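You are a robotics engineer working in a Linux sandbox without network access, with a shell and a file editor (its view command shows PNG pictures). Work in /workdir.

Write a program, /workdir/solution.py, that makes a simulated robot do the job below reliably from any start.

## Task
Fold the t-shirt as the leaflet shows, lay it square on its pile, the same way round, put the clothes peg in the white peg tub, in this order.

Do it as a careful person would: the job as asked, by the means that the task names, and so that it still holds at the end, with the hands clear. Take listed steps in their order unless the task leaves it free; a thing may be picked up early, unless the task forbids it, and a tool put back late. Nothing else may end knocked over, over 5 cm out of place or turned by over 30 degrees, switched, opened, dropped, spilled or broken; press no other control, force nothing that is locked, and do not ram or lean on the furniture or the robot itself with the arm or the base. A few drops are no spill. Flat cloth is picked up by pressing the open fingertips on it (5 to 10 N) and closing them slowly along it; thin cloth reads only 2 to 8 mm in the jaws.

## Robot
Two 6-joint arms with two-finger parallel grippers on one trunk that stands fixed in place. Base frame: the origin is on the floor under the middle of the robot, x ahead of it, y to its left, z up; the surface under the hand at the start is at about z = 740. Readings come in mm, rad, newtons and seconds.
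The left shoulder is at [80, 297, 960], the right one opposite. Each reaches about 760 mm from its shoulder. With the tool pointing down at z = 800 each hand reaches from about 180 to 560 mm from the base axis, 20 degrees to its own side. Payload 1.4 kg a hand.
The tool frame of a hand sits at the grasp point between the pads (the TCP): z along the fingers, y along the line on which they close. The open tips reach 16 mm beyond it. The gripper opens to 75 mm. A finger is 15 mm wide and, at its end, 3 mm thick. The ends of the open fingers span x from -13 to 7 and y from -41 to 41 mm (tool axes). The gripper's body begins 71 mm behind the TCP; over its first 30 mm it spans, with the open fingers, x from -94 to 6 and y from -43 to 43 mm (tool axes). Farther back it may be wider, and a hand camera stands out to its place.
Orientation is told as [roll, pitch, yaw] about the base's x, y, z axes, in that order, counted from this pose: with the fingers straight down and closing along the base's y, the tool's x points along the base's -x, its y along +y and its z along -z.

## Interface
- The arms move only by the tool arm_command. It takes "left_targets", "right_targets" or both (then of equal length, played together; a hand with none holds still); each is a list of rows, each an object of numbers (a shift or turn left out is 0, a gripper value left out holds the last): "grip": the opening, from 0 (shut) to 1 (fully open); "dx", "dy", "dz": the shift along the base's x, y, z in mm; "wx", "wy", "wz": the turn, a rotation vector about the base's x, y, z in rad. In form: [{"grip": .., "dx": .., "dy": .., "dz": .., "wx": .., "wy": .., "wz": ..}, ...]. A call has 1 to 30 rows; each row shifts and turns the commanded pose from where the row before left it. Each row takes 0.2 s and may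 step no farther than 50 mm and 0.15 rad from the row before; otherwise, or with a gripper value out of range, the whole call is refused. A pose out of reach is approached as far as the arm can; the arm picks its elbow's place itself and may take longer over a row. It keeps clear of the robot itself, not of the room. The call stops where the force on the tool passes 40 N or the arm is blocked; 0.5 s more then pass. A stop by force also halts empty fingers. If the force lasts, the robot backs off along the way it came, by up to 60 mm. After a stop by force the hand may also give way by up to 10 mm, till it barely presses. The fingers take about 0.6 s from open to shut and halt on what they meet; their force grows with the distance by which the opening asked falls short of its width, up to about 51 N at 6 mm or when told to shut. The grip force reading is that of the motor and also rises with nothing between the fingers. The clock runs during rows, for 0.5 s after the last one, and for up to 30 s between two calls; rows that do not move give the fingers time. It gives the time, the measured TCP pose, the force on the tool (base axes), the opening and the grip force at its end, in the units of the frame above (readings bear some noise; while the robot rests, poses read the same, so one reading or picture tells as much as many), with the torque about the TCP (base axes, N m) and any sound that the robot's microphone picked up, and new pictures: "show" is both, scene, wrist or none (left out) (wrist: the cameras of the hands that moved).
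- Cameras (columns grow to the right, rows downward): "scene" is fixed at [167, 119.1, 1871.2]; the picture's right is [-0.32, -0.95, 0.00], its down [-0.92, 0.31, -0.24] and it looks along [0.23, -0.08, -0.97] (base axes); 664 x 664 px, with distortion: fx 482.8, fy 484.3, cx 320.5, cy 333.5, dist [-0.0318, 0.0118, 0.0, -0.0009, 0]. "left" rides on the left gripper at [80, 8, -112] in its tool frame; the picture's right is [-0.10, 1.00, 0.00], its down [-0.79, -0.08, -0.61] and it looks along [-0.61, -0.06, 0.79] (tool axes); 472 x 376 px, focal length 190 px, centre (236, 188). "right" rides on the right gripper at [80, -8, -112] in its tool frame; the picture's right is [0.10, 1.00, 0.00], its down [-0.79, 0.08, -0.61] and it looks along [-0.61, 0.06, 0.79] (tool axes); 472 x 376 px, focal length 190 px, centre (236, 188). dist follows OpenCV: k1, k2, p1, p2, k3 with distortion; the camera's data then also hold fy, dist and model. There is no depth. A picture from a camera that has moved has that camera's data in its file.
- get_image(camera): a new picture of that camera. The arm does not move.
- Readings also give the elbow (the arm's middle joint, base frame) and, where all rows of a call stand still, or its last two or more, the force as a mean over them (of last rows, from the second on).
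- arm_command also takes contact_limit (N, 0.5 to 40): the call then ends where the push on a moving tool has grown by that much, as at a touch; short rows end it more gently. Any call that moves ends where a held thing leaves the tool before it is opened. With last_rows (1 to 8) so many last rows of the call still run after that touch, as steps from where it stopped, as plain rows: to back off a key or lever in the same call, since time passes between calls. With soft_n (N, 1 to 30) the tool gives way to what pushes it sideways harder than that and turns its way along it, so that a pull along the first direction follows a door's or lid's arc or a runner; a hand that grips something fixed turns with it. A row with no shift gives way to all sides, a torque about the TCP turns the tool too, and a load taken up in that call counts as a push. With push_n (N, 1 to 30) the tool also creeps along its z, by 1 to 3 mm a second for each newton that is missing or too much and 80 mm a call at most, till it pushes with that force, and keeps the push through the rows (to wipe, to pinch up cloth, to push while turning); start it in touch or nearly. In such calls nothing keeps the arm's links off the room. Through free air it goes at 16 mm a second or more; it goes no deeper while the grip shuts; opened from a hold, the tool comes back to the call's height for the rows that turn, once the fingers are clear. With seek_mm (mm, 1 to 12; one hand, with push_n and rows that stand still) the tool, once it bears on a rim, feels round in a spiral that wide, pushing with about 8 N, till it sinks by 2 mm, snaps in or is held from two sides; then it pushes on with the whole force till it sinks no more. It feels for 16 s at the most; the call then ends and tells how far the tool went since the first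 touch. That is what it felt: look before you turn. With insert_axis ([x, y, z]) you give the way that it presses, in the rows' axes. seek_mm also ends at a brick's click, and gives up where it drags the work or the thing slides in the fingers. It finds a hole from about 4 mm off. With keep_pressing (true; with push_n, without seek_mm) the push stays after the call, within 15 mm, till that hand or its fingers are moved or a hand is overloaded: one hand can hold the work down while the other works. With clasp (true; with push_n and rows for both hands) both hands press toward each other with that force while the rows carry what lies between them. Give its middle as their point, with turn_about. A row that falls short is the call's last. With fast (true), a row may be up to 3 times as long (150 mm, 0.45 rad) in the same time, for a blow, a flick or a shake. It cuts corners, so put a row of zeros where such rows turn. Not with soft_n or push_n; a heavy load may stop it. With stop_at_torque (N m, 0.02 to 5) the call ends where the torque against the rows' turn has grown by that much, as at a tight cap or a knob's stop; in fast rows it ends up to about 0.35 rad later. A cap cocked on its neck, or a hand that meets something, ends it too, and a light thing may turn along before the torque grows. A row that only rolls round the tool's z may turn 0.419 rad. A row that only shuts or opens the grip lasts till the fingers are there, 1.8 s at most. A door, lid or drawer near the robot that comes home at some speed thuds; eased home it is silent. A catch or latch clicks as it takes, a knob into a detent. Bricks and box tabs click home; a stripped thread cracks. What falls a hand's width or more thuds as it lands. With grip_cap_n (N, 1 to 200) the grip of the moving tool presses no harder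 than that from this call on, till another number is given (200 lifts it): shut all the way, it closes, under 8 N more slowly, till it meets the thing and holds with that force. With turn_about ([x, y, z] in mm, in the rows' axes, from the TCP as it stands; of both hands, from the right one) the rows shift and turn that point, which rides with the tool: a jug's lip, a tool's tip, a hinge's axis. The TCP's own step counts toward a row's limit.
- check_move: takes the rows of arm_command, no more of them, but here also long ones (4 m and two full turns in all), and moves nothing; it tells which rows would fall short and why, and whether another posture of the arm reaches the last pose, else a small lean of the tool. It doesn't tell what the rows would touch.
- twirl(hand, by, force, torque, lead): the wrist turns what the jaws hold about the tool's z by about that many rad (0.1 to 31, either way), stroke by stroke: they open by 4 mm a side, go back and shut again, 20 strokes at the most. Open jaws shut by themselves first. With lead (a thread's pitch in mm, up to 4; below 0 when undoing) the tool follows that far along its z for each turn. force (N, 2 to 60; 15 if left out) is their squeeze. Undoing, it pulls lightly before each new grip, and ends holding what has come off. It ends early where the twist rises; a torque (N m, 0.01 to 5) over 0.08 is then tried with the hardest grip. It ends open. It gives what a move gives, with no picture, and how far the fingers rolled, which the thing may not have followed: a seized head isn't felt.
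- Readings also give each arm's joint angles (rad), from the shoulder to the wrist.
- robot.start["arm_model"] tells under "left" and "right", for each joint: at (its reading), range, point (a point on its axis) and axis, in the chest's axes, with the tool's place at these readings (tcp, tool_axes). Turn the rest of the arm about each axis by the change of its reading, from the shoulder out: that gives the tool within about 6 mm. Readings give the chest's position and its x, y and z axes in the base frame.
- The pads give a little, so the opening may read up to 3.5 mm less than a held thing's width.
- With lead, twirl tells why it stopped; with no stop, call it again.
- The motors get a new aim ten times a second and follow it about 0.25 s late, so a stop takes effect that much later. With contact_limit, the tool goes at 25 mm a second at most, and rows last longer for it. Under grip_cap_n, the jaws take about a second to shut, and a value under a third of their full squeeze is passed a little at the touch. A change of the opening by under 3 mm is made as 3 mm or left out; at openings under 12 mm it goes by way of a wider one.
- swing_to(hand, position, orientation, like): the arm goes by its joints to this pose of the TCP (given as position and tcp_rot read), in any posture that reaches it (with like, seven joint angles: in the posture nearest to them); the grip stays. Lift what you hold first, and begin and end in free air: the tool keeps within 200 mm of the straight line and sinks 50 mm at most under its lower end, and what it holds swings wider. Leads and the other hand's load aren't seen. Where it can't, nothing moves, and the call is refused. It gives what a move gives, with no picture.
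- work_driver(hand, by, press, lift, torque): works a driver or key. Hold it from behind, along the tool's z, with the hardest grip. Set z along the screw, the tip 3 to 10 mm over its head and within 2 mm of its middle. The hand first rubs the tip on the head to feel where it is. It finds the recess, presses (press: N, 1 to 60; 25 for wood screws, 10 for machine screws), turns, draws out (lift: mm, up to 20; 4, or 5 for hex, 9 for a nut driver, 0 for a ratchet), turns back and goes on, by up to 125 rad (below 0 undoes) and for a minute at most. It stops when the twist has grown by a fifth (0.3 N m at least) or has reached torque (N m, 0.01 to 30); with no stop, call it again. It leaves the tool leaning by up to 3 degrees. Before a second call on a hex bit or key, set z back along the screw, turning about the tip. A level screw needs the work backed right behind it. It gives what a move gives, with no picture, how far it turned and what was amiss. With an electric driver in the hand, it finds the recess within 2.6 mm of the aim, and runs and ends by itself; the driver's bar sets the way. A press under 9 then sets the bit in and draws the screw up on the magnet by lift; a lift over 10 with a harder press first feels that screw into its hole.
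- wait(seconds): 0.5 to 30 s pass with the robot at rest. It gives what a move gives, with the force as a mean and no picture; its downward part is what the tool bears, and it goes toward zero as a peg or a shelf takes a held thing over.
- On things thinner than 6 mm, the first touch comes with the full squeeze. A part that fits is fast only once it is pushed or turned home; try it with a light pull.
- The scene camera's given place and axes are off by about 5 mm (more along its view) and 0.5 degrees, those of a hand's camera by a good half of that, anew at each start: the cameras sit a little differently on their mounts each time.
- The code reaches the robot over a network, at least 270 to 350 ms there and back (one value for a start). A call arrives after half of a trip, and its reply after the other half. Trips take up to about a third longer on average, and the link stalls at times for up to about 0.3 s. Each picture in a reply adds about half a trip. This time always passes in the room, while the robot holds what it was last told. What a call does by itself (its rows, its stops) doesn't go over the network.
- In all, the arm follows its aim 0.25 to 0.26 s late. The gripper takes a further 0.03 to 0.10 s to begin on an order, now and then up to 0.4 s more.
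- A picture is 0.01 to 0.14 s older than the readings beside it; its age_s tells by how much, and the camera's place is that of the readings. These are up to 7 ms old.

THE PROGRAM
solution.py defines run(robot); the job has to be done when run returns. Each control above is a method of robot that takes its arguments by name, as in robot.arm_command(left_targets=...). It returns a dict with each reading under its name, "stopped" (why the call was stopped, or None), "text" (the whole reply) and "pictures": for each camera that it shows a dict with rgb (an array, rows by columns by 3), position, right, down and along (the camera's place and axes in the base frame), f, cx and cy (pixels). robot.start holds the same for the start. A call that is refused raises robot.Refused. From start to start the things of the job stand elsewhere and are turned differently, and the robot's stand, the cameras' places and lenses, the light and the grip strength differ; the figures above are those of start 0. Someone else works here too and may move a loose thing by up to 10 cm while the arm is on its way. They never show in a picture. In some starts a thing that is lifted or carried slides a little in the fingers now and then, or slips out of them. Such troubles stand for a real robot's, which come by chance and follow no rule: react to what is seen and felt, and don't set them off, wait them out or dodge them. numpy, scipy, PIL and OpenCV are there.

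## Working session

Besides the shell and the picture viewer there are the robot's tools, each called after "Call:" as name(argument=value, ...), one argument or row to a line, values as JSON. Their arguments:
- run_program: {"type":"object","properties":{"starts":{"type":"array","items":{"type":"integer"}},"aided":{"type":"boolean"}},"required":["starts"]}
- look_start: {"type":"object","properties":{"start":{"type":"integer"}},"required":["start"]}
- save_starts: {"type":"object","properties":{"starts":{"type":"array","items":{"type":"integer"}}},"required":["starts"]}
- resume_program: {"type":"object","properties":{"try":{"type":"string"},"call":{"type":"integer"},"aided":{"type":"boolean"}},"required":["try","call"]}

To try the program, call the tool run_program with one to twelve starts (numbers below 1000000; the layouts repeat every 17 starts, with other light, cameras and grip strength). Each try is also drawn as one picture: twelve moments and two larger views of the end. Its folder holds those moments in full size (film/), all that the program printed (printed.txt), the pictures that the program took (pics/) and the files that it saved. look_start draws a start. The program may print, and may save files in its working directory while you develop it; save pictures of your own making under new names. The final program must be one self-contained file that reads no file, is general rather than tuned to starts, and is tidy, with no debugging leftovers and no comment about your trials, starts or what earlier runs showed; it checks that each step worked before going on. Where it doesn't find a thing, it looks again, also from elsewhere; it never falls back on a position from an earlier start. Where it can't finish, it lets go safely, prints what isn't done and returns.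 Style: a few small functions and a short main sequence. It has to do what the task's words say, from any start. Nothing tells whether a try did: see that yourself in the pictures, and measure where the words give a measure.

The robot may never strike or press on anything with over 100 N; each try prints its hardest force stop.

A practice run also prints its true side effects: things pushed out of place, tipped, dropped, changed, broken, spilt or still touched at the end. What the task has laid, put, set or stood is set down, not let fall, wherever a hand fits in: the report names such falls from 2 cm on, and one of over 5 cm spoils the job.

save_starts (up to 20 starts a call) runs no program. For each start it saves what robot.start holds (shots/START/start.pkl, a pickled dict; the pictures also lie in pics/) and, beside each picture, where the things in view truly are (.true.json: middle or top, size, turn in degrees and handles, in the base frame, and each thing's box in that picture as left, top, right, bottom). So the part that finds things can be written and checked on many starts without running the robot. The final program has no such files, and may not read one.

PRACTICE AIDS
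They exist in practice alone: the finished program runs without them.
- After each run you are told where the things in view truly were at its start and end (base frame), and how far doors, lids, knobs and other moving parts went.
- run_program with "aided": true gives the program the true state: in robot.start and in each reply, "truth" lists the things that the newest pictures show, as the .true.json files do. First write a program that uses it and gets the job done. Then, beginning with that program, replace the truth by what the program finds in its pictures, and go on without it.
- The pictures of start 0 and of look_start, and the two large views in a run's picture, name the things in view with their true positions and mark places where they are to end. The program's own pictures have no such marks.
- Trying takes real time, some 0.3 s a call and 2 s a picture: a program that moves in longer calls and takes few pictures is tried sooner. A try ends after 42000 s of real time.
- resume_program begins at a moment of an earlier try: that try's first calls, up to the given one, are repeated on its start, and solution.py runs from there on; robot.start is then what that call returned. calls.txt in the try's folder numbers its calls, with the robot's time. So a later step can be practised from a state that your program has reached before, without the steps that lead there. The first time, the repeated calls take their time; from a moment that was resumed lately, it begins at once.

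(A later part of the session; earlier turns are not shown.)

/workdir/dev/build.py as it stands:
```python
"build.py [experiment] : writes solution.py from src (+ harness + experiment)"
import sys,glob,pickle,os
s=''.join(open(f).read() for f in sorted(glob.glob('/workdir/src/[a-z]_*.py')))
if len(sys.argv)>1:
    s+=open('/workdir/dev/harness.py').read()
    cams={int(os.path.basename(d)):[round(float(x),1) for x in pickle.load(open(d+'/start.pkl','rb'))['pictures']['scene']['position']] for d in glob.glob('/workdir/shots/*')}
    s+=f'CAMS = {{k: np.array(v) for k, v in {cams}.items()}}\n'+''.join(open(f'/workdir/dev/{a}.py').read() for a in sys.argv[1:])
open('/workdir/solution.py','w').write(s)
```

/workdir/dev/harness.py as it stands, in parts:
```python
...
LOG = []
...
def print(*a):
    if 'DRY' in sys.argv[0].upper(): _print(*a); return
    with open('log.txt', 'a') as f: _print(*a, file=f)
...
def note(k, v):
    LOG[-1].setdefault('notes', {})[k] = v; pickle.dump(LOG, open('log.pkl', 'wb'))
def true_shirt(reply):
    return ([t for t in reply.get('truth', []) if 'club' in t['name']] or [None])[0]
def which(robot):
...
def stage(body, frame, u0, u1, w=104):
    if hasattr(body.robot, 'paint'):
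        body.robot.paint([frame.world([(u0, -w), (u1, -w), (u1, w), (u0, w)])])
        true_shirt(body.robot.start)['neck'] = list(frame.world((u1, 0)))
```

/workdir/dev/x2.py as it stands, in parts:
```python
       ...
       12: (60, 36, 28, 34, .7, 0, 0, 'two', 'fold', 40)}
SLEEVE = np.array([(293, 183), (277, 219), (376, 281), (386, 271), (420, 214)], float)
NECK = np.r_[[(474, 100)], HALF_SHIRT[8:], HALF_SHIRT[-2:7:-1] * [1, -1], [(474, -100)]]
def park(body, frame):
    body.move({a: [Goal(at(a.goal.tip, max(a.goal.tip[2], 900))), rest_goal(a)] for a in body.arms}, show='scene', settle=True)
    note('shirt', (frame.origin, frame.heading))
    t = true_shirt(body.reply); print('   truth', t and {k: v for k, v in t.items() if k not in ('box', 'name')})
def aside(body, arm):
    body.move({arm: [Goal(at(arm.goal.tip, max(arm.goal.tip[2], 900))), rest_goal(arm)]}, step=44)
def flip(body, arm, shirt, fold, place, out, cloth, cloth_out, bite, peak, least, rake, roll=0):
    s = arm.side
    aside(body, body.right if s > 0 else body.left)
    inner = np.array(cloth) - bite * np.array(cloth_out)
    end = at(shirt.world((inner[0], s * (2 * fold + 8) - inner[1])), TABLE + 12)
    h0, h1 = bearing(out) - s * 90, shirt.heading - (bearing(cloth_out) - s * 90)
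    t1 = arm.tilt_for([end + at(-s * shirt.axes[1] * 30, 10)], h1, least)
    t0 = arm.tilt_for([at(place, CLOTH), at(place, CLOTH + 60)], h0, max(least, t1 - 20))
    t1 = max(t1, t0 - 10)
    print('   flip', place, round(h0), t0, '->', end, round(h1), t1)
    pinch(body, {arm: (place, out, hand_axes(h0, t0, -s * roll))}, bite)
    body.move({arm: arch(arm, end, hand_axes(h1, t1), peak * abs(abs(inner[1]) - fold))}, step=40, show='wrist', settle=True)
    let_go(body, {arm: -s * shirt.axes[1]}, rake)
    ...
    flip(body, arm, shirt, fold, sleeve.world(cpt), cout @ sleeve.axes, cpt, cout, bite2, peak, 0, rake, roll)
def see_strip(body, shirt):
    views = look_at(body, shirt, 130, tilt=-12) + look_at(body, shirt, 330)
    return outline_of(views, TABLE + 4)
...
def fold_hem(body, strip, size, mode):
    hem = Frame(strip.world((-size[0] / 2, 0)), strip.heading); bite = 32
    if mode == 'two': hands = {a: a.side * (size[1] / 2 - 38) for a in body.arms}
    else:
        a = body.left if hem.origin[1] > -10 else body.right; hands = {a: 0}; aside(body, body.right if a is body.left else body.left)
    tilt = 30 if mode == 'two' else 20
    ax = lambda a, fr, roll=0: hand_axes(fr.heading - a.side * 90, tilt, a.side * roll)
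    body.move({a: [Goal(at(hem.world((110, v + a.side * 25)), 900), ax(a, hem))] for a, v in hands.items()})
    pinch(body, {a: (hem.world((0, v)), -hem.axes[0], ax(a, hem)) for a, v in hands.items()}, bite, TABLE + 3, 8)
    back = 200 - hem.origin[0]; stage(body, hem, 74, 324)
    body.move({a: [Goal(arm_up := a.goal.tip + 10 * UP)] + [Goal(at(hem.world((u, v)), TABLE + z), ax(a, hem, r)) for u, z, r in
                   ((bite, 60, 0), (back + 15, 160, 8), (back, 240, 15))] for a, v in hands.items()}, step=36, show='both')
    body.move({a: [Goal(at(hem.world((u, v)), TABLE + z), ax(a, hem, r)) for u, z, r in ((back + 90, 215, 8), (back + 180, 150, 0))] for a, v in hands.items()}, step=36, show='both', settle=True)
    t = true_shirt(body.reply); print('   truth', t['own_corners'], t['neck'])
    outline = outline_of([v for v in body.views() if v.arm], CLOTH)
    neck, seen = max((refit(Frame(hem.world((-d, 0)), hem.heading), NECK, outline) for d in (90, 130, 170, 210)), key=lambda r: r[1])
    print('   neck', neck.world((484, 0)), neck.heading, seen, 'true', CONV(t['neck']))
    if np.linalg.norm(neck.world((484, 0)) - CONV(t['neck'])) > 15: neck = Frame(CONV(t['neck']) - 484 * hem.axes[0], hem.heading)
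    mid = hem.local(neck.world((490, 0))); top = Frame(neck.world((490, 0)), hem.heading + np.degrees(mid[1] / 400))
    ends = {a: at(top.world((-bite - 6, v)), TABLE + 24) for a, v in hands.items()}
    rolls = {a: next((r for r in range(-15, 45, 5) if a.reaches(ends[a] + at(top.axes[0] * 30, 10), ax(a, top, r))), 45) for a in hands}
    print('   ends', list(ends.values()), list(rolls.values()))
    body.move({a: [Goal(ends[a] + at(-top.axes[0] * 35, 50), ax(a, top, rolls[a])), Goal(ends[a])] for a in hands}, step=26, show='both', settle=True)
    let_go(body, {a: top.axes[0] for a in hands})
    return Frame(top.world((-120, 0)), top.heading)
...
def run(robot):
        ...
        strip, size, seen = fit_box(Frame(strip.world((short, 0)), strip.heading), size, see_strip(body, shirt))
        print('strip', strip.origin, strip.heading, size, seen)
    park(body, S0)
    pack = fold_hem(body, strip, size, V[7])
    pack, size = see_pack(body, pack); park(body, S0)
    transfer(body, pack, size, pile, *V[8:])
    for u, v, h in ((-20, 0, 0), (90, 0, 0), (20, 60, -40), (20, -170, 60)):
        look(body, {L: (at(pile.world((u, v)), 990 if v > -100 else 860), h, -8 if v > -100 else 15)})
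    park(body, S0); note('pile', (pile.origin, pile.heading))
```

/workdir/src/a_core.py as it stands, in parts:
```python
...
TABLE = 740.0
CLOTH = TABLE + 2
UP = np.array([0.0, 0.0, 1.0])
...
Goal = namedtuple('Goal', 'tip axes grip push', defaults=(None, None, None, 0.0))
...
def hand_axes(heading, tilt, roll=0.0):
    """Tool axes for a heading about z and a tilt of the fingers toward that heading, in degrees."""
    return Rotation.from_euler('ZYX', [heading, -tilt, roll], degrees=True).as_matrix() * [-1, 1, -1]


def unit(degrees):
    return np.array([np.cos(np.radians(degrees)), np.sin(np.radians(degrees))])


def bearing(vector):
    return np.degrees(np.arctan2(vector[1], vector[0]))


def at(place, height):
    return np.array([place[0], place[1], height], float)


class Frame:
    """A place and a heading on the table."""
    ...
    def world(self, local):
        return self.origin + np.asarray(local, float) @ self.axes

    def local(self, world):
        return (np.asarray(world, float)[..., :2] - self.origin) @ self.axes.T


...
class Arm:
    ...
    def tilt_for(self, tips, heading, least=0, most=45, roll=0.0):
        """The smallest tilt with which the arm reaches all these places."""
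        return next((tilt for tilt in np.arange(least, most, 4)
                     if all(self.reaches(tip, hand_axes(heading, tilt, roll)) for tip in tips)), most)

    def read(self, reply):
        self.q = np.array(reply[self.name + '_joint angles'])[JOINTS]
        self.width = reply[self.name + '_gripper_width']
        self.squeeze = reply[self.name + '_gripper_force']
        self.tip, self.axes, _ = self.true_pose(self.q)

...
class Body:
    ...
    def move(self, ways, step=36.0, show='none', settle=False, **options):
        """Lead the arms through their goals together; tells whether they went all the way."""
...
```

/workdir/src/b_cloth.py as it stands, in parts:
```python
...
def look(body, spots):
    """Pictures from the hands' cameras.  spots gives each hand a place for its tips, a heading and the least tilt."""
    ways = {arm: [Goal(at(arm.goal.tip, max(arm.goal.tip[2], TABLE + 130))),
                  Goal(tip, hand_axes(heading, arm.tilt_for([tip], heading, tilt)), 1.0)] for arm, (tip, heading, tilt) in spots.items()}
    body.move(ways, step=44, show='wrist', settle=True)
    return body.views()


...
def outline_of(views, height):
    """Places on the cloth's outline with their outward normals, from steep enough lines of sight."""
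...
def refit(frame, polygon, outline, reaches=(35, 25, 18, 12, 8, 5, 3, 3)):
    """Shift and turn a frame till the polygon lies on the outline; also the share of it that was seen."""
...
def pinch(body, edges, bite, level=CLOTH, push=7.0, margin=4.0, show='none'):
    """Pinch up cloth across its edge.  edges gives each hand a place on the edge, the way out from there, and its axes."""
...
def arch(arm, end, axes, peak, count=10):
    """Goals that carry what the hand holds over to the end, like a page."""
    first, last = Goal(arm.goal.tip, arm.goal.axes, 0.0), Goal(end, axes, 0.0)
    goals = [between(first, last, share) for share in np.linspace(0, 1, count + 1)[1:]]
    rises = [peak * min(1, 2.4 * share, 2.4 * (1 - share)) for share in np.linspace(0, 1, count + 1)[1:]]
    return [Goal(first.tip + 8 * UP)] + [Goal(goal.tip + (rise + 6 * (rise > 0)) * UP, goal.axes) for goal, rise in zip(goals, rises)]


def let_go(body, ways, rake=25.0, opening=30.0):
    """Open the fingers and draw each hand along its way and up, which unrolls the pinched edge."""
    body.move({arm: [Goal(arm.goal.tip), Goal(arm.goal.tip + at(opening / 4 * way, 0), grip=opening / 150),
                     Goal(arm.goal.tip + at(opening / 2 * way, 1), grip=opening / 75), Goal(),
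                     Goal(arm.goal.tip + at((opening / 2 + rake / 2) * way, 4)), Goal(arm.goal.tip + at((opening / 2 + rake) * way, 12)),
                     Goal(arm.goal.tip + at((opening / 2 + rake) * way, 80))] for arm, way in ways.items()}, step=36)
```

```bash
cd /workdir; python - <<'E'
import re
h=open('dev/harness.py').read()
h=h.replace("if hasattr(body.robot, 'paint'):","if type(body.robot).__name__ == 'Fake':")
h=h.replace("""    return ([t for t in reply.get('truth', []) if 'club' in t['name']] or [None])[0]""","""    return ([t for t in reply.get('truth', []) if 'club' in t['name']] or [t for e in LOG[::-1] for t in e['rep'].get('truth', []) if 'club' in t['name']] or [None])[0]""")
open('dev/harness.py','w').write(h)
b=open('src/b_cloth.py').read()
old=b[b.index('def let_go'):]
new='''def let_go(body, ways, rake=25.0, opening=30.0, rise=12.0):
    """Open the fingers and draw each hand along its way and up, which unrolls the pinched edge."""
    steps = ((0, 0, 0), (opening / 4, 0, 0.5), (opening / 2, 1, 1), (opening / 2, 1, 1),
             ((opening + rake) / 2, rise / 3, 1), (opening / 2 + rake, rise, 1), (opening / 2 + rake, 80, 1))
    body.move({arm: [Goal(arm.goal.tip + at(ahead * way, up), None, share * opening / 75) for ahead, up, share in steps]
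               for arm, way in ways.items()})
'''
open('src/b_cloth.py','w').write(b.replace(old,new))
x=open('dev/x2.py').read()
var='''#          hem u, bite | cuff, bite, peak, lift of the second sleeve | rake | hem fold | turn
VAR = {0: (60, 36, 38, 34, .8, 6, 25, 'two', 'fold', 40),
       1: (60, 32, 32, 34, .8, 6, 25, 'two', 'side', 40),
       2: (60, 36, 38, 34, .85, 4, 25, 'one', 'fold', 46),
       3: (60, 32, 32, 34, .8, 4, 25, 'two', 'scoop', 1),
       5: (60, 36, 38, 34, .8, 6, 25, 'one', 'side', 46),
       6: (75, 36, 38, 34, .8, 4, 25, 'two', 'fold', 34),
       7: (75, 32, 32, 34, .8, 8, 25, 'two', 'scoop', 0),
       8: (75, 36, 28, 34, .85, 8, 25, 'one', 'scoop', 1),
       9: (90, 36, 38, 34, .85, 6, 25, 'two', 'fold', 46),
       10: (75, 32, 28, 30, .9, 4, 25, 'two', 'side', 34),
       11: (90, 32, 38, 38, .8, 6, 25, 'two', 'scoop', 1),
       12: (60, 36, 32, 38, .8, 8, 25, 'two', 'fold', 52)}
'''
x=var+x[x.index('SLEEVE ='):]
a=x.index('def flip(');e=x.index('def see_strip')
x=x[:a]+'''def flip(body, arm, shirt, fold, place, out, cloth, cloth_out, bite, peak, least, rake, lift=0):
    s = arm.side
    aside(body, body.right if s > 0 else body.left)
    inner = np.array(cloth) - bite * np.array(cloth_out)
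    end = at(shirt.world((inner[0], s * (2 * fold + 8) - inner[1])), TABLE + 12 + lift)
    h0, h1 = bearing(out) - s * 90, shirt.heading - (bearing(cloth_out) - s * 90)
    t1 = arm.tilt_for([end + at(-s * shirt.axes[1] * 30, 10)], h1, least)
    t0 = arm.tilt_for([at(place, CLOTH), at(place, CLOTH + 60)], h0, max(least, t1 - 20))
    t1 = max(t1, t0 - 10)
    print('   flip', place, round(h0), t0, '->', end, round(h1), t1)
    pinch(body, {arm: (place, out, hand_axes(h0, t0))}, bite)
    if arm.width < 0.8:
        body.move({arm: [Goal(arm.goal.tip + 5 * UP, grip=.3), Goal(arm.goal.tip + 60 * UP)]}); return False
    body.move({arm: arch(arm, end, hand_axes(h1, t1), peak * abs(abs(inner[1]) - fold))}, step=40, show='wrist', settle=True)
    let_go(body, {arm: -s * shirt.axes[1]}, rake, 26 if lift else 30, 15 if lift else 12)
    return True
def fold_side(body, arm, shirt, fold, V):
    u, bite1, cuff, bite2, peak, lift, rake = V[:7]; s = arm.side
    for k in range(3):
        if flip(body, arm, shirt, fold, shirt.world((u, s * (182 + 2 * k))), s * shirt.axes[1], (u, s * 182), (0, s), bite1 + 4 * k, .7, -25 if u < 70 else -15, rake): break
    for k in range(3):
        views = look(body, {arm: (at(shirt.world((330, s * 225)), 910), 0, -5)})
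        poly = SLEEVE if s > 0 else (SLEEVE * [1, -1])[::-1]
        guess = Frame(Frame(shirt.world((305, s * 225)), shirt.heading + s * 10).world((-340, -s * 245)), shirt.heading + s * 10)
        sleeve, seen = refit(guess, poly, outline_of(views, CLOTH))
        print('   sleeve', shirt.local(sleeve.world((376, s * 281))), round(sleeve.heading - shirt.heading), seen); note('sleeve', (sleeve.origin, sleeve.heading))
        cout = unit(122) * [1, s]; cpt = np.array([376, s * 281]) - cuff * unit(32) * [1, s]
        if flip(body, arm, shirt, fold, sleeve.world(cpt), cout @ sleeve.axes, cpt, cout, bite2 + 4 * k, peak, 0, rake, lift * (s < 0)): break
'''+x[e:]
x=x.replace("    park(body, S0); note('pile', (pile.origin, pile.heading))","""    body.move({L: [Goal(at(L.goal.tip, 950)), Goal(np.array([300., 20, 1000]), hand_axes(-45, 0))]}, show='scene', settle=True)
    note('shirt', (S0.origin, S0.heading)); note('pile', (pile.origin, pile.heading))""")
x=x.replace("print('   truth', t['own_corners'], t['neck'])","print('   truth', t.get('own_corners'), t.get('neck'))")
x=x.replace("""    print('   neck', neck.world((484, 0)), neck.heading, seen, 'true', CONV(t['neck']))
    if np.linalg.norm(neck.world((484, 0)) - CONV(t['neck'])) > 15: neck = Frame(CONV(t['neck']) - 484 * hem.axes[0], hem.heading)""",
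"""    tn = CONV(t['neck']) if 'neck' in t else neck.world((484, 0))
    print('   neck', neck.world((484, 0)), neck.heading, seen, 'true', tn)
    if np.linalg.norm(neck.world((484, 0)) - tn) > 15: neck = Frame(tn - 484 * hem.axes[0], hem.heading)""")
open('dev/x3.py','w').write(x)
E
python dev/build.py x3; (python dev/dry.py 0 1 2 3 5 6 > /tmp/d1.txt 2>&1 & python dev/dry.py 7 8 9 10 11 12 > /tmp/d2.txt 2>&1; wait); cat /tmp/d1.txt /tmp/d2.txt | grep -E "==|Error|Trace|!!!" | cut -c1-120 | head -60
```

```text
== start 0
== time 233.1
== start 1
== time 227.20000000000002
== start 2
== time 233.2
== start 3
== time 223.0
== start 5
== time 226.09999999999994
== start 6
== time 233.9
== start 7
== time 230.3
== start 8
== time 243.09999999999997
== start 9
== time 236.00000000000003
== start 10
== time 225.59999999999997
== start 11
== time 239.59999999999988
== start 12
== time 236.89999999999998
```

Call:
run_program(
  starts=[0,1,2,3,5,6,7,8,9,10,11,12],
  aided=true,
)

```text
start 0: the program ran to its end; ended at 254 s after 79 calls; force stops 0; side effects: none; picture: runs/007_start0/film.png
truly, at the start (base frame, mm): blue club t-shirt middle [434.0, 30.0, 742.0], its own corners (two of the hem, then the upper outer ends) [[174.0, -152.0, 742.0], [174.0, 212.0, 743.0], [561.0, 305.0, 743.0], [561.0, -245.0, 743.0]], the middle of its top edge [658.0, 30.0, 742.0], 100% lying open; clothes peg middle [428.0, -221.0, 748.0], turned 5.0 degrees; folded blue t-shirt middle [339.0, 411.0, 771.0], turned -88.0 degrees; folded blue t-shirt middle [350.0, 405.0, 750.0], turned -90.0 degrees; field tray middle [315.0, -397.0, 755.0], turned -90.0 degrees; peg tub middle [584.0, 408.0, 756.0], turned -105.0 degrees; landing cloth middle [547.0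, -381.0, 769.0], its own corners [[525.0, -363.0, 767.0], [570.0, -483.0, 745.0], [479.0, -280.0, 766.0], [564.0, -322.0, 740.0]], 16% lying open; leaflet middle [758.0, 354.0, 873.0], turned -90.0 degrees
truly, at the end (base frame, mm): blue club t-shirt middle [386.0, 408.0, 797.0], its own corners (two of the hem, then the upper outer ends) [[464.0, 449.0, 764.0], [458.0, 320.0, 763.0], [458.0, 439.0, 787.0], [474.0, 450.0, 741.0]], the middle of its top edge [472.0, 390.0, 760.0], 26% lying open; clothes peg middle [428.0, -221.0, 748.0], turned 5.0 degrees; white peg tub top [584.0, 408.0, 744.0], turned -105.0 degrees; field tray middle [315.0, -397.0, 755.0], turned -90.0 degrees; landing cloth middle [547.0, -381.0, 769.0], its own corners [[525.0, -363.0, 767.0], [570.0, -483.0, 745.0], [479.0, -280.0, 766.0], [564.0, -322.0, 740.0]], 16% lying open

start 1: the program ran to its end; ended at 252 s after 80 calls; force stops 0; side effects: none; picture: runs/007_start1/film.png
truly, at the start (base frame, mm): blue club t-shirt middle [434.0, -70.0, 742.0], its own corners (two of the hem, then the upper outer ends) [[174.0, -252.0, 742.0], [174.0, 112.0, 743.0], [561.0, 205.0, 743.0], [561.0, -345.0, 743.0]], the middle of its top edge [658.0, -70.0, 742.0], 100% lying open; clothes peg middle [291.0, -291.0, 748.0], turned 9.0 degrees; white peg tub top [597.0, 289.0, 744.0], turned -90.0 degrees; folded blue t-shirt middle [363.0, 326.0, 771.0], turned -76.0 degrees; folded blue t-shirt middle [377.0, 328.0, 750.0], turned -79.0 degrees; field tray middle [315.0, -497.0, 755.0], turned -90.0 degrees
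truly, at the end (base frame, mm): blue club t-shirt middle [342.0, 338.0, 798.0], its own corners (two of the hem, then the upper outer ends) [[431.0, 290.0, 786.0], [432.0, 339.0, 808.0], [353.0, 318.0, 789.0], [402.0, 365.0, 794.0]], the middle of its top edge [426.0, 257.0, 783.0], 23% lying open; clothes peg middle [291.0, -291.0, 748.0], turned 9.0 degrees; white peg tub top [597.0, 289.0, 744.0], turned -90.0 degrees; field tray middle [315.0, -497.0, 755.0], turned -90.0 degrees; landing cloth middle [547.0, -481.0, 769.0], its own corners [[525.0, -463.0, 767.0], [570.0, -583.0, 745.0], [479.0, -380.0, 766.0], [564.0, -422.0, 740.0]], 16% lying open; folded blue t-shirt middle [363.0, 326.0, 771.0], turned -76.0 degrees; folded blue t-shirt middle [377.0, 328.0, 750.0], turned -79.0 degrees

start 2: the program ran to its end; ended at 253 s after 82 calls; force stops 0; side effects: none; picture: runs/007_start2/film.png
truly, at the start (base frame, mm): blue club t-shirt middle [434.0, -20.0, 742.0], its own corners (two of the hem, then the upper outer ends) [[174.0, -202.0, 742.0], [174.0, 162.0, 743.0], [561.0, 255.0, 743.0], [561.0, -295.0, 743.0]], the middle of its top edge [658.0, -20.0, 742.0], 100% lying open; clothes peg middle [386.0, -232.0, 748.0], turned 17.0 degrees; white peg tub top [566.0, 408.0, 744.0], turned -66.0 degrees; field tray middle [315.0, -447.0, 755.0], turned -90.0 degrees; landing cloth middle [547.0, -431.0, 769.0], its own corners [[525.0, -413.0, 767.0], [570.0, -533.0, 745.0], [479.0, -330.0, 766.0], [564.0, -372.0, 740.0]], 16% lying open; folded blue t-shirt middle [323.0, 381.0, 771.0], turned -100.0 degrees; folded blue t-shirt middle [331.0, 365.0, 750.0], turned -102.0 degrees; peg tub middle [566.0, 408.0,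 756.0], turned -66.0 degrees; leaflet middle [756.0, 326.0, 873.0], turned -88.0 degrees
truly, at the end (base frame, mm): blue club t-shirt middle [370.0, 380.0, 800.0], its own corners (two of the hem, then the upper outer ends) [[435.0, 385.0, 783.0], [421.0, 323.0, 783.0], [450.0, 406.0, 796.0], [424.0, 314.0, 787.0]], the middle of its top edge [450.0, 348.0, 753.0], 22% lying open; clothes peg middle [386.0, -232.0, 748.0], turned 17.0 degrees; white peg tub top [566.0, 408.0, 744.0], turned -66.0 degrees; field tray middle [315.0, -447.0, 755.0], turned -90.0 degrees; landing cloth middle [547.0, -431.0, 769.0], its own corners [[525.0, -413.0, 767.0], [570.0, -533.0, 745.0], [479.0, -330.0, 766.0], [564.0, -372.0, 740.0]], 16% lying open; folded blue t-shirt middle [323.0, 381.0, 771.0], turned -100.0 degrees; folded blue t-shirt middle [331.0, 365.0, 750.0], turned -102.0 degrees

start 3: the program ran to its end; ended at 238 s after 79 calls; force stops 0; side effects: none; picture: runs/007_start3/film.png
truly, at the start (base frame, mm): blue club t-shirt middle [484.0, 80.0, 742.0], its own corners (two of the hem, then the upper outer ends) [[224.0, -102.0, 742.0], [224.0, 262.0, 743.0], [611.0, 355.0, 743.0], [611.0, -195.0, 743.0]], the middle of its top edge [708.0, 80.0, 742.0], 100% lying open; clothes peg middle [397.0, -182.0, 748.0], turned -24.0 degrees; white peg tub top [632.0, 454.0, 744.0], turned -82.0 degrees; folded blue t-shirt middle [375.0, 496.0, 771.0], turned -92.0 degrees; field tray middle [365.0, -347.0, 755.0], turned -90.0 degrees; folded blue t-shirt middle [384.0, 486.0, 750.0], turned -95.0 degrees; landing cloth middle [597.0, -331.0, 769.0], its own corners [[575.0, -313.0, 767.0], [620.0, -433.0, 745.0], [529.0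, -230.0, 766.0], [614.0, -272.0, 740.0]], 16% lying open; peg tub middle [632.0, 454.0, 756.0], turned -82.0 degrees
truly, at the end (base frame, mm): blue club t-shirt middle [373.0, 447.0, 793.0], its own corners (two of the hem, then the upper outer ends) [[370.0, 263.0, 742.0], [253.0, 394.0, 763.0], [377.0, 489.0, 803.0], [492.0, 365.0, 741.0]], the middle of its top edge [450.0, 539.0, 794.0], 29% lying open; clothes peg middle [397.0, -182.0, 748.0], turned -24.0 degrees; white peg tub top [632.0, 454.0, 744.0], turned -82.0 degrees; field tray middle [365.0, -347.0, 755.0], turned -90.0 degrees

start 5: the program ran to its end; ended at 238 s after 79 calls; force stops 0; side effects: none; picture: runs/007_start5/film.png
truly, at the start (base frame, mm): blue club t-shirt middle [434.0, 30.0, 742.0], its own corners (two of the hem, then the upper outer ends) [[174.0, -152.0, 742.0], [174.0, 212.0, 743.0], [561.0, 305.0, 743.0], [561.0, -245.0, 743.0]], the middle of its top edge [658.0, 30.0, 742.0], 100% lying open; clothes peg middle [405.0, -200.0, 748.0], turned -17.0 degrees; white peg tub top [559.0, 431.0, 744.0], turned -118.0 degrees; folded blue t-shirt middle [316.0, 416.0, 771.0], turned -93.0 degrees; folded blue t-shirt middle [325.0, 405.0, 750.0], turned -95.0 degrees; peg tub middle [559.0, 431.0, 756.0], turned -118.0 degrees; field tray middle [315.0, -397.0, 755.0], turned -90.0 degrees
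truly, at the end (base frame, mm): blue club t-shirt middle [322.0, 333.0, 778.0], its own corners (two of the hem, then the upper outer ends) [[427.0, 373.0, 766.0], [347.0, 265.0, 751.0], [359.0, 384.0, 796.0], [394.0, 378.0, 775.0]], the middle of its top edge [427.0, 306.0, 782.0], 22% lying open; clothes peg middle [405.0, -200.0, 748.0], turned -17.0 degrees; white peg tub top [559.0, 431.0, 744.0], turned -118.0 degrees; field tray middle [315.0, -397.0, 755.0], turned -90.0 degrees; landing cloth middle [547.0, -381.0, 769.0], its own corners [[525.0, -363.0, 767.0], [570.0, -483.0, 745.0], [479.0, -280.0, 766.0], [564.0, -322.0, 740.0]], 16% lying open

start 6: the program ran to its end; ended at 255 s after 83 calls; force stops 0; side effects: none; picture: runs/007_start6/film.png
truly, at the start (base frame, mm): blue club t-shirt middle [434.0, 80.0, 742.0], its own corners (two of the hem, then the upper outer ends) [[174.0, -102.0, 742.0], [174.0, 262.0, 743.0], [561.0, 355.0, 743.0], [561.0, -195.0, 743.0]], the middle of its top edge [658.0, 80.0, 742.0], 100% lying open; clothes peg middle [346.0, -184.0, 748.0], turned 1.0 degrees; white peg tub top [533.0, 503.0, 744.0], turned -107.0 degrees; folded blue t-shirt middle [309.0, 500.0, 771.0], turned -88.0 degrees; folded blue t-shirt middle [319.0, 494.0, 750.0], turned -90.0 degrees; field tray middle [315.0, -347.0, 755.0], turned -90.0 degrees; peg tub middle [533.0, 503.0, 756.0], turned -107.0 degrees; landing cloth middle [547.0, -331.0, 769.0], its own corners [[525.0, -313.0, 767.0], [570.0, -433.0, 745.0], [479.0, -230.0, 766.0], [564.0, -272.0, 740.0]], 16% lying open
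truly, at the end (base frame, mm): blue club t-shirt middle [394.0, 10.0, 751.0], its own corners (two of the hem, then the upper outer ends) [[492.0, 17.0, 747.0], [265.0, -69.0, 751.0], [458.0, -28.0, 745.0], [442.0, 63.0, 754.0]], the middle of its top edge [544.0, 58.0, 742.0], 34% lying open; clothes peg middle [346.0, -184.0, 748.0], turned 1.0 degrees; white peg tub top [533.0, 503.0, 744.0], turned -107.0 degrees; field tray middle [315.0, -347.0, 755.0], turned -90.0 degrees; landing cloth middle [547.0, -331.0, 769.0], its own corners [[525.0, -313.0, 767.0], [570.0, -433.0, 745.0], [479.0, -230.0, 766.0], [564.0, -272.0, 740.0]], 16% lying open

start 7: the program ran to its end; ended at 247 s after 84 calls; force stops 0; side effects: none; picture: runs/007_start7/film.png
truly, at the start (base frame, mm): blue club t-shirt middle [434.0, -120.0, 742.0], its own corners (two of the hem, then the upper outer ends) [[174.0, -302.0, 742.0], [174.0, 62.0, 743.0], [561.0, 155.0, 743.0], [561.0, -395.0, 743.0]], the middle of its top edge [658.0, -120.0, 742.0], 100% lying open; clothes peg middle [346.0, -375.0, 748.0], turned -15.0 degrees; white peg tub top [602.0, 287.0, 744.0], turned -93.0 degrees; folded blue t-shirt middle [374.0, 308.0, 771.0], turned -89.0 degrees; folded blue t-shirt middle [383.0, 301.0, 750.0], turned -91.0 degrees; field tray middle [315.0, -547.0, 755.0], turned -90.0 degrees; landing cloth middle [547.0, -531.0, 769.0], its own corners [[525.0, -513.0, 767.0], [570.0, -633.0, 745.0], [479.0, -430.0, 766.0], [564.0, -472.0, 740.0]], 16% lying open
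truly, at the end (base frame, mm): blue club t-shirt middle [373.0, 212.0, 777.0], its own corners (two of the hem, then the upper outer ends) [[464.0, 314.0, 783.0], [479.0, 163.0, 750.0], [390.0, 244.0, 794.0], [407.0, 236.0, 782.0]], the middle of its top edge [490.0, 205.0, 767.0], 29% lying open; clothes peg middle [346.0, -375.0, 748.0], turned -15.0 degrees; white peg tub top [602.0, 287.0, 744.0], turned -93.0 degrees; field tray middle [315.0, -547.0, 755.0], turned -90.0 degrees; folded blue t-shirt middle [374.0, 308.0, 771.0], turned -89.0 degrees; landing cloth middle [548.0, -531.0, 769.0], its own corners [[525.0, -513.0, 767.0], [570.0, -633.0, 745.0], [481.0, -428.0, 766.0], [564.0, -472.0, 740.0]], 15% lying open; folded blue t-shirt middle [383.0, 301.0, 750.0], turned -91.0 degrees

start 8: the program ran to its end; ended at 254 s after 85 calls; force stops 0; side effects: none; picture: runs/007_start8/film.png
truly, at the start (base frame, mm): blue club t-shirt middle [434.0, -70.0, 742.0], its own corners (two of the hem, then the upper outer ends) [[174.0, -252.0, 742.0], [174.0, 112.0, 743.0], [561.0, 205.0, 743.0], [561.0, -345.0, 743.0]], the middle of its top edge [658.0, -70.0, 742.0], 100% lying open; clothes peg middle [333.0, -308.0, 748.0], turned 8.0 degrees; white peg tub top [597.0, 306.0, 744.0], turned -83.0 degrees; folded blue t-shirt middle [383.0, 349.0, 771.0], turned -88.0 degrees; folded blue t-shirt middle [392.0, 342.0, 750.0], turned -91.0 degrees; field tray middle [315.0, -497.0, 755.0], turned -90.0 degrees; landing cloth middle [547.0, -481.0, 769.0], its own corners [[525.0, -463.0, 767.0], [570.0, -583.0, 745.0], [479.0, -380.0, 766.0], [564.0, -422.0, 740.0]], 16% lying open; peg tub middle [597.0, 306.0, 756.0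], turned -83.0 degrees
truly, at the end (base frame, mm): blue club t-shirt middle [384.0, 258.0, 784.0], its own corners (two of the hem, then the upper outer ends) [[487.0, 376.0, 783.0], [393.0, 196.0, 741.0], [422.0, 284.0, 804.0], [415.0, 185.0, 764.0]], the middle of its top edge [500.0, 252.0, 777.0], 27% lying open; clothes peg middle [333.0, -308.0, 748.0], turned 8.0 degrees; white peg tub top [597.0, 306.0, 744.0], turned -83.0 degrees; field tray middle [315.0, -497.0, 755.0], turned -90.0 degrees; landing cloth middle [547.0, -481.0, 769.0], its own corners [[525.0, -463.0, 767.0], [570.0, -583.0, 745.0], [479.0, -380.0, 766.0], [564.0, -422.0, 740.0]], 16% lying open; folded blue t-shirt middle [383.0, 349.0, 771.0], turned -88.0 degrees

start 9: the program ran to its end; ended at 253 s after 83 calls; force stops 0; side effects: none; picture: runs/007_start9/film.png
truly, at the start (base frame, mm): blue club t-shirt middle [434.0, -70.0, 742.0], its own corners (two of the hem, then the upper outer ends) [[174.0, -252.0, 742.0], [174.0, 112.0, 743.0], [561.0, 205.0, 743.0], [561.0, -345.0, 743.0]], the middle of its top edge [658.0, -70.0, 742.0], 100% lying open; clothes peg middle [323.0, -333.0, 748.0], turned -2.0 degrees; white peg tub top [588.0, 283.0, 744.0], turned -96.0 degrees; folded blue t-shirt middle [369.0, 339.0, 771.0], turned -84.0 degrees; folded blue t-shirt middle [383.0, 336.0, 750.0], turned -87.0 degrees; peg tub middle [588.0, 283.0, 756.0], turned -96.0 degrees; field tray middle [315.0, -497.0, 755.0], turned -90.0 degrees
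truly, at the end (base frame, mm): blue club t-shirt middle [408.0, 353.0, 798.0], its own corners (two of the hem, then the upper outer ends) [[467.0, 389.0, 790.0], [464.0, 289.0, 766.0], [543.0, 286.0, 749.0], [448.0, 352.0, 794.0]], the middle of its top edge [507.0, 357.0, 791.0], 25% lying open; clothes peg middle [323.0, -333.0, 748.0], turned -2.0 degrees; white peg tub top [588.0, 283.0, 744.0], turned -96.0 degrees; field tray middle [315.0, -497.0, 755.0], turned -90.0 degrees; landing cloth middle [547.0, -481.0, 769.0], its own corners [[525.0, -463.0, 767.0], [570.0, -583.0, 745.0], [479.0, -380.0, 766.0], [564.0, -422.0, 740.0]], 16% lying open; folded blue t-shirt middle [383.0, 336.0, 750.0], turned -87.0 degrees; folded blue t-shirt middle [378.0, 364.0, 771.0], turned -62.0 degrees

start 10: the program ran to its end; ended at 246 s after 82 calls; force stops 0; side effects: none; picture: runs/007_start10/film.png
truly, at the start (base frame, mm): blue club t-shirt middle [434.0, 30.0, 742.0], its own corners (two of the hem, then the upper outer ends) [[174.0, -152.0, 742.0], [174.0, 212.0, 743.0], [561.0, 305.0, 743.0], [561.0, -245.0, 743.0]], the middle of its top edge [658.0, 30.0, 742.0], 100% lying open; clothes peg middle [322.0, -224.0, 748.0], turned 3.0 degrees; white peg tub top [562.0, 449.0, 744.0], turned -59.0 degrees; folded blue t-shirt middle [319.0, 402.0, 771.0], turned -86.0 degrees; folded blue t-shirt middle [333.0, 398.0, 750.0], turned -88.0 degrees; field tray middle [315.0, -397.0, 755.0], turned -90.0 degrees; landing cloth middle [547.0, -381.0, 769.0], its own corners [[525.0, -363.0, 767.0], [570.0, -483.0, 745.0], [479.0, -280.0, 766.0], [564.0, -322.0, 740.0]], 16% lying open; peg tub middle [562.0, 449.0, 756.0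], turned -59.0 degrees
truly, at the end (base frame, mm): blue club t-shirt middle [303.0, 409.0, 805.0], its own corners (two of the hem, then the upper outer ends) [[406.0, 348.0, 786.0], [391.0, 412.0, 818.0], [303.0, 450.0, 798.0], [299.0, 385.0, 790.0]], the middle of its top edge [374.0, 475.0, 814.0], 17% lying open; clothes peg middle [322.0, -224.0, 748.0], turned 3.0 degrees; white peg tub top [562.0, 449.0, 744.0], turned -59.0 degrees; field tray middle [315.0, -397.0, 755.0], turned -90.0 degrees; landing cloth middle [547.0, -381.0, 769.0], its own corners [[525.0, -363.0, 767.0], [570.0, -483.0, 745.0], [479.0, -280.0, 766.0], [564.0, -322.0, 740.0]], 16% lying open

start 11: the program ran to its end; ended at 264 s after 86 calls; force stops 0; side effects: none; picture: runs/007_start11/film.png
truly, at the start (base frame, mm): blue club t-shirt middle [434.0, -20.0, 742.0], its own corners (two of the hem, then the upper outer ends) [[174.0, -202.0, 742.0], [174.0, 162.0, 743.0], [561.0, 255.0, 743.0], [561.0, -295.0, 743.0]], the middle of its top edge [658.0, -20.0, 742.0], 100% lying open; clothes peg middle [399.0, -231.0, 748.0], turned -13.0 degrees; white peg tub top [587.0, 365.0, 744.0], turned -90.0 degrees; folded blue t-shirt middle [378.0, 400.0, 771.0], turned -88.0 degrees; folded blue t-shirt middle [388.0, 393.0, 750.0], turned -91.0 degrees; field tray middle [315.0, -447.0, 755.0], turned -90.0 degrees; landing cloth middle [547.0, -431.0, 769.0], its own corners [[525.0, -413.0, 767.0], [570.0, -533.0, 745.0], [479.0, -330.0, 766.0], [564.0, -372.0, 740.0]], 16% lying open; peg tub middle [587.0, 365.0, 756.0], turned -90.0 degrees
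truly, at the end (base frame, mm): blue club t-shirt middle [385.0, 308.0, 777.0], its own corners (two of the hem, then the upper outer ends) [[503.0, 431.0, 777.0], [478.0, 243.0, 755.0], [411.0, 336.0, 787.0], [392.0, 419.0, 795.0]], the middle of its top edge [495.0, 290.0, 760.0], 30% lying open; clothes peg middle [399.0, -231.0, 748.0], turned -13.0 degrees; white peg tub top [587.0, 365.0, 744.0], turned -90.0 degrees; field tray middle [315.0, -447.0, 755.0], turned -90.0 degrees; landing cloth middle [547.0, -431.0, 769.0], its own corners [[525.0, -413.0, 767.0], [570.0, -533.0, 745.0], [479.0, -330.0, 766.0], [564.0, -372.0, 740.0]], 16% lying open

start 12: the program ran to its end; ended at 249 s after 81 calls; force stops 0; side effects: none; picture: runs/007_start12/film.png
truly, at the start (base frame, mm): blue club t-shirt middle [434.0, -120.0, 742.0], its own corners (two of the hem, then the upper outer ends) [[174.0, -302.0, 742.0], [174.0, 62.0, 743.0], [561.0, 155.0, 743.0], [561.0, -395.0, 743.0]], the middle of its top edge [658.0, -120.0, 742.0], 100% lying open; clothes peg middle [305.0, -345.0, 748.0], turned 8.0 degrees; white peg tub top [605.0, 261.0, 744.0], turned -87.0 degrees; folded blue t-shirt middle [360.0, 295.0, 771.0], turned -82.0 degrees; folded blue t-shirt middle [373.0, 295.0, 750.0], turned -84.0 degrees; field tray middle [315.0, -547.0, 755.0], turned -90.0 degrees; landing cloth middle [547.0, -531.0, 769.0], its own corners [[525.0, -513.0, 767.0], [570.0, -633.0, 745.0], [479.0, -430.0, 766.0], [564.0, -472.0, 740.0]], 16% lying open
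truly, at the end (base frame, mm): blue club t-shirt middle [418.0, 299.0, 792.0], its own corners (two of the hem, then the upper outer ends) [[441.0, 312.0, 783.0], [335.0, 287.0, 816.0], [499.0, 240.0, 752.0], [552.0, 298.0, 741.0]], the middle of its top edge [509.0, 219.0, 774.0], 25% lying open; clothes peg middle [305.0, -345.0, 748.0], turned 8.0 degrees; white peg tub top [605.0, 261.0, 744.0], turned -87.0 degrees; field tray middle [315.0, -547.0, 755.0], turned -90.0 degrees; folded blue t-shirt middle [360.0, 295.0, 771.0], turned -82.0 degrees; folded blue t-shirt middle [373.0, 295.0, 750.0], turned -84.0 degrees; landing cloth middle [548.0, -531.0, 769.0], its own corners [[525.0, -513.0, 768.0], [570.0, -633.0, 745.0], [481.0, -428.0, 766.0], [564.0, -472.0, 740.0]], 15% lying open
```

```bash
cd /workdir; python dev/ov.py 007 3 6 0.62 "None" "(-190,190)"; cp v/a.png v/b.png; python dev/ov.py 007 4 6 0.62 "None" "(-190,190)"; for s in 0 1 2 3 5 6 7 8 9 10 11 12; do echo "== $s"; grep -E "^(strip|   neck|   pack|    !!)" runs/007_start$s/log.txt | cut -c1-150; done
```

```text
== 0
strip [400.4  23.1] -0.2654939625582291 [478.4 215.7] 1.0
strip [448.   23.1] 0.7379423545318269 [472.6 212.6] 1.0
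   neck [529.6  26. ] -0.5825871920170925 0.9681818181818181 true [526.3  22.3]
   pack [402.5  28.9] 2.1670442043984903 [246.6 239.8] 0.875
== 1
strip [399.4 -63.3] 0.15695640057806587 [480.3 213.9] 1.0
strip [443.8 -66.5] 1.840596670334334 [460.8 210.5] 1.0
   neck [519.8 -81.3] 3.3875895203713284 1.0 true [514.4 -82.5]
   pack [395.5 -81.7] 7.733895129170827 [241.8 224.6] 0.5
== 2
strip [402.1 -18.2] -1.576858553183225 [482.7 212.2] 1.0
strip [454. -17.] -0.7367413305971995 [474.9 209. ] 1.0
   neck [530.9 -10.1] -5.007632443473205 0.6954545454545454 true [527.3 -10.9]
   pack [405.3  -1.3] -5.632509413452301 [244.3 206.2] 0.125
== 3
strip [461.9  82.9] 1.1772686978491635 [480.6 218.5] 0.875
   neck [536.5  50.9] 2.7385284109416106 1.0 true [533.8  48.4]
   pack [415.6  47.1] 6.489119189755676 [237.2 215.2] 0.0
== 5
strip [407.4  29.9] -0.3189316846909941 [481.2 219. ] 0.5
strip [451.2  33.6] 0.6043604439876173 [473.9 217. ] 1.0
    !! left hand out of reach, approached as far as the arm can: row 5 (row 5: the arm would meet the robot's body; short by 8.0 mm and 0.017 rad)
   neck [530.2  53.6] 1.6139337948024217 0.7909090909090909 true [525.4  54.7]
   pack [410.1  46.8] -3.191765083826278 [240.4 215.2] 0.625
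== 6
strip [406.5  76. ] 1.185711242459841 [480.7 218.6] 1.0
strip [453.   75.3] 2.3268758036606045 [472.8 215.7] 1.0
    !! left hand out of reach, approached as far as the arm can: row 5 (row 5: the arm would meet the robot's body; short by 3.0 mm and 0.017 rad)
   neck [535.1  47.5] 4.939476347226717 1.0 true [530.4  50.1]
   pack [401.1  22. ] 10.47162871123303 [285.8 219.2] 0.75
== 7
strip [ 402.6 -118.3] 0.270520276535662 [477.4 211.2] 1.0
strip [ 453.9 -120.7] 2.2747056459903763 [472.7 209. ] 1.0
   neck [ 529.9 -106.6] 3.2292810621108248 1.0 true [ 525.4 -109.4]
   pack [ 404.9 -121.9] 3.7959135654336595 [243.2 223.2] 0.5
== 8
strip [407.9 -58.1] -0.7995504841431533 [478.1 209.8] 1.0
strip [452.9 -57.7] -0.4488394622348817 [475.3 208.3] 1.0
   neck [525.5 -52.3] -3.975720813919129 0.7545454545454545 true [521.1 -54.3]
   pack [403.9 -46. ] 1.2990735561378686 [234.7 210.5] 0.0
== 9
strip [398.7 -74.3] -0.8420183411800977 [476.4 208.6] 1.0
strip [444.4 -77.9] -1.907984334288863 [474.7 207.8] 1.0
    !! left hand out of reach, approached as far as the arm can: row 5 (row 5: the arm would meet the robot's body; short by 10.0 mm and 0.035 rad) | 
   neck [529.  -76.9] -1.097251131484266 1.0 true [526.8 -74.2]
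   pack [402.7 -72. ] 3.12382368405589 [250.6 225.1] 0.75
== 10
strip [412.2  30.6] 0.30230565378853547 [478.6 216.5] 0.75
strip [454.   32.2] -0.5731227824692795 [473.3 211.1] 0.875
   neck [509.7  16.3] -1.2571120927108694 1.0 true [504.9  15.9]
   pack [388.6  12.9] 0.0732051042151359 [236.5 224.2] 0.0
== 11
strip [400.7 -26.7] -0.049495851344829124 [476.6 213.1] 0.875
strip [449.1 -26.3] 0.10368535533983352 [475.1 210.5] 1.0
   neck [523.5 -19.7] 1.1759503092138957 1.0 true [520.5 -20.2]
   pack [398.9 -21.2] 3.5885807876262525 [243.8 224.9] 1.0
== 12
strip [ 407.1 -115.6] -0.4579526333166978 [476.2 213. ] 0.375
strip [ 448.9 -116.9] 0.19360342783987042 [472.8 210.5] 1.0
    !! right hand out of reach, approached as far as the arm can: row 4 (row 4: the arm would meet the robot's body; short by 6.0 mm and 0.017 rad)
    !! stopped in row 1 (left hand): the held thing left the tool; the commanded pose is now the measured one
   neck [ 533.8 -130.4] 5.852827676160843 0.990909090909091 true [ 528.9 -133.9]
   pack [ 412.3 -144.4] 7.115698760180841 [236.9 212.5] 0.0
```

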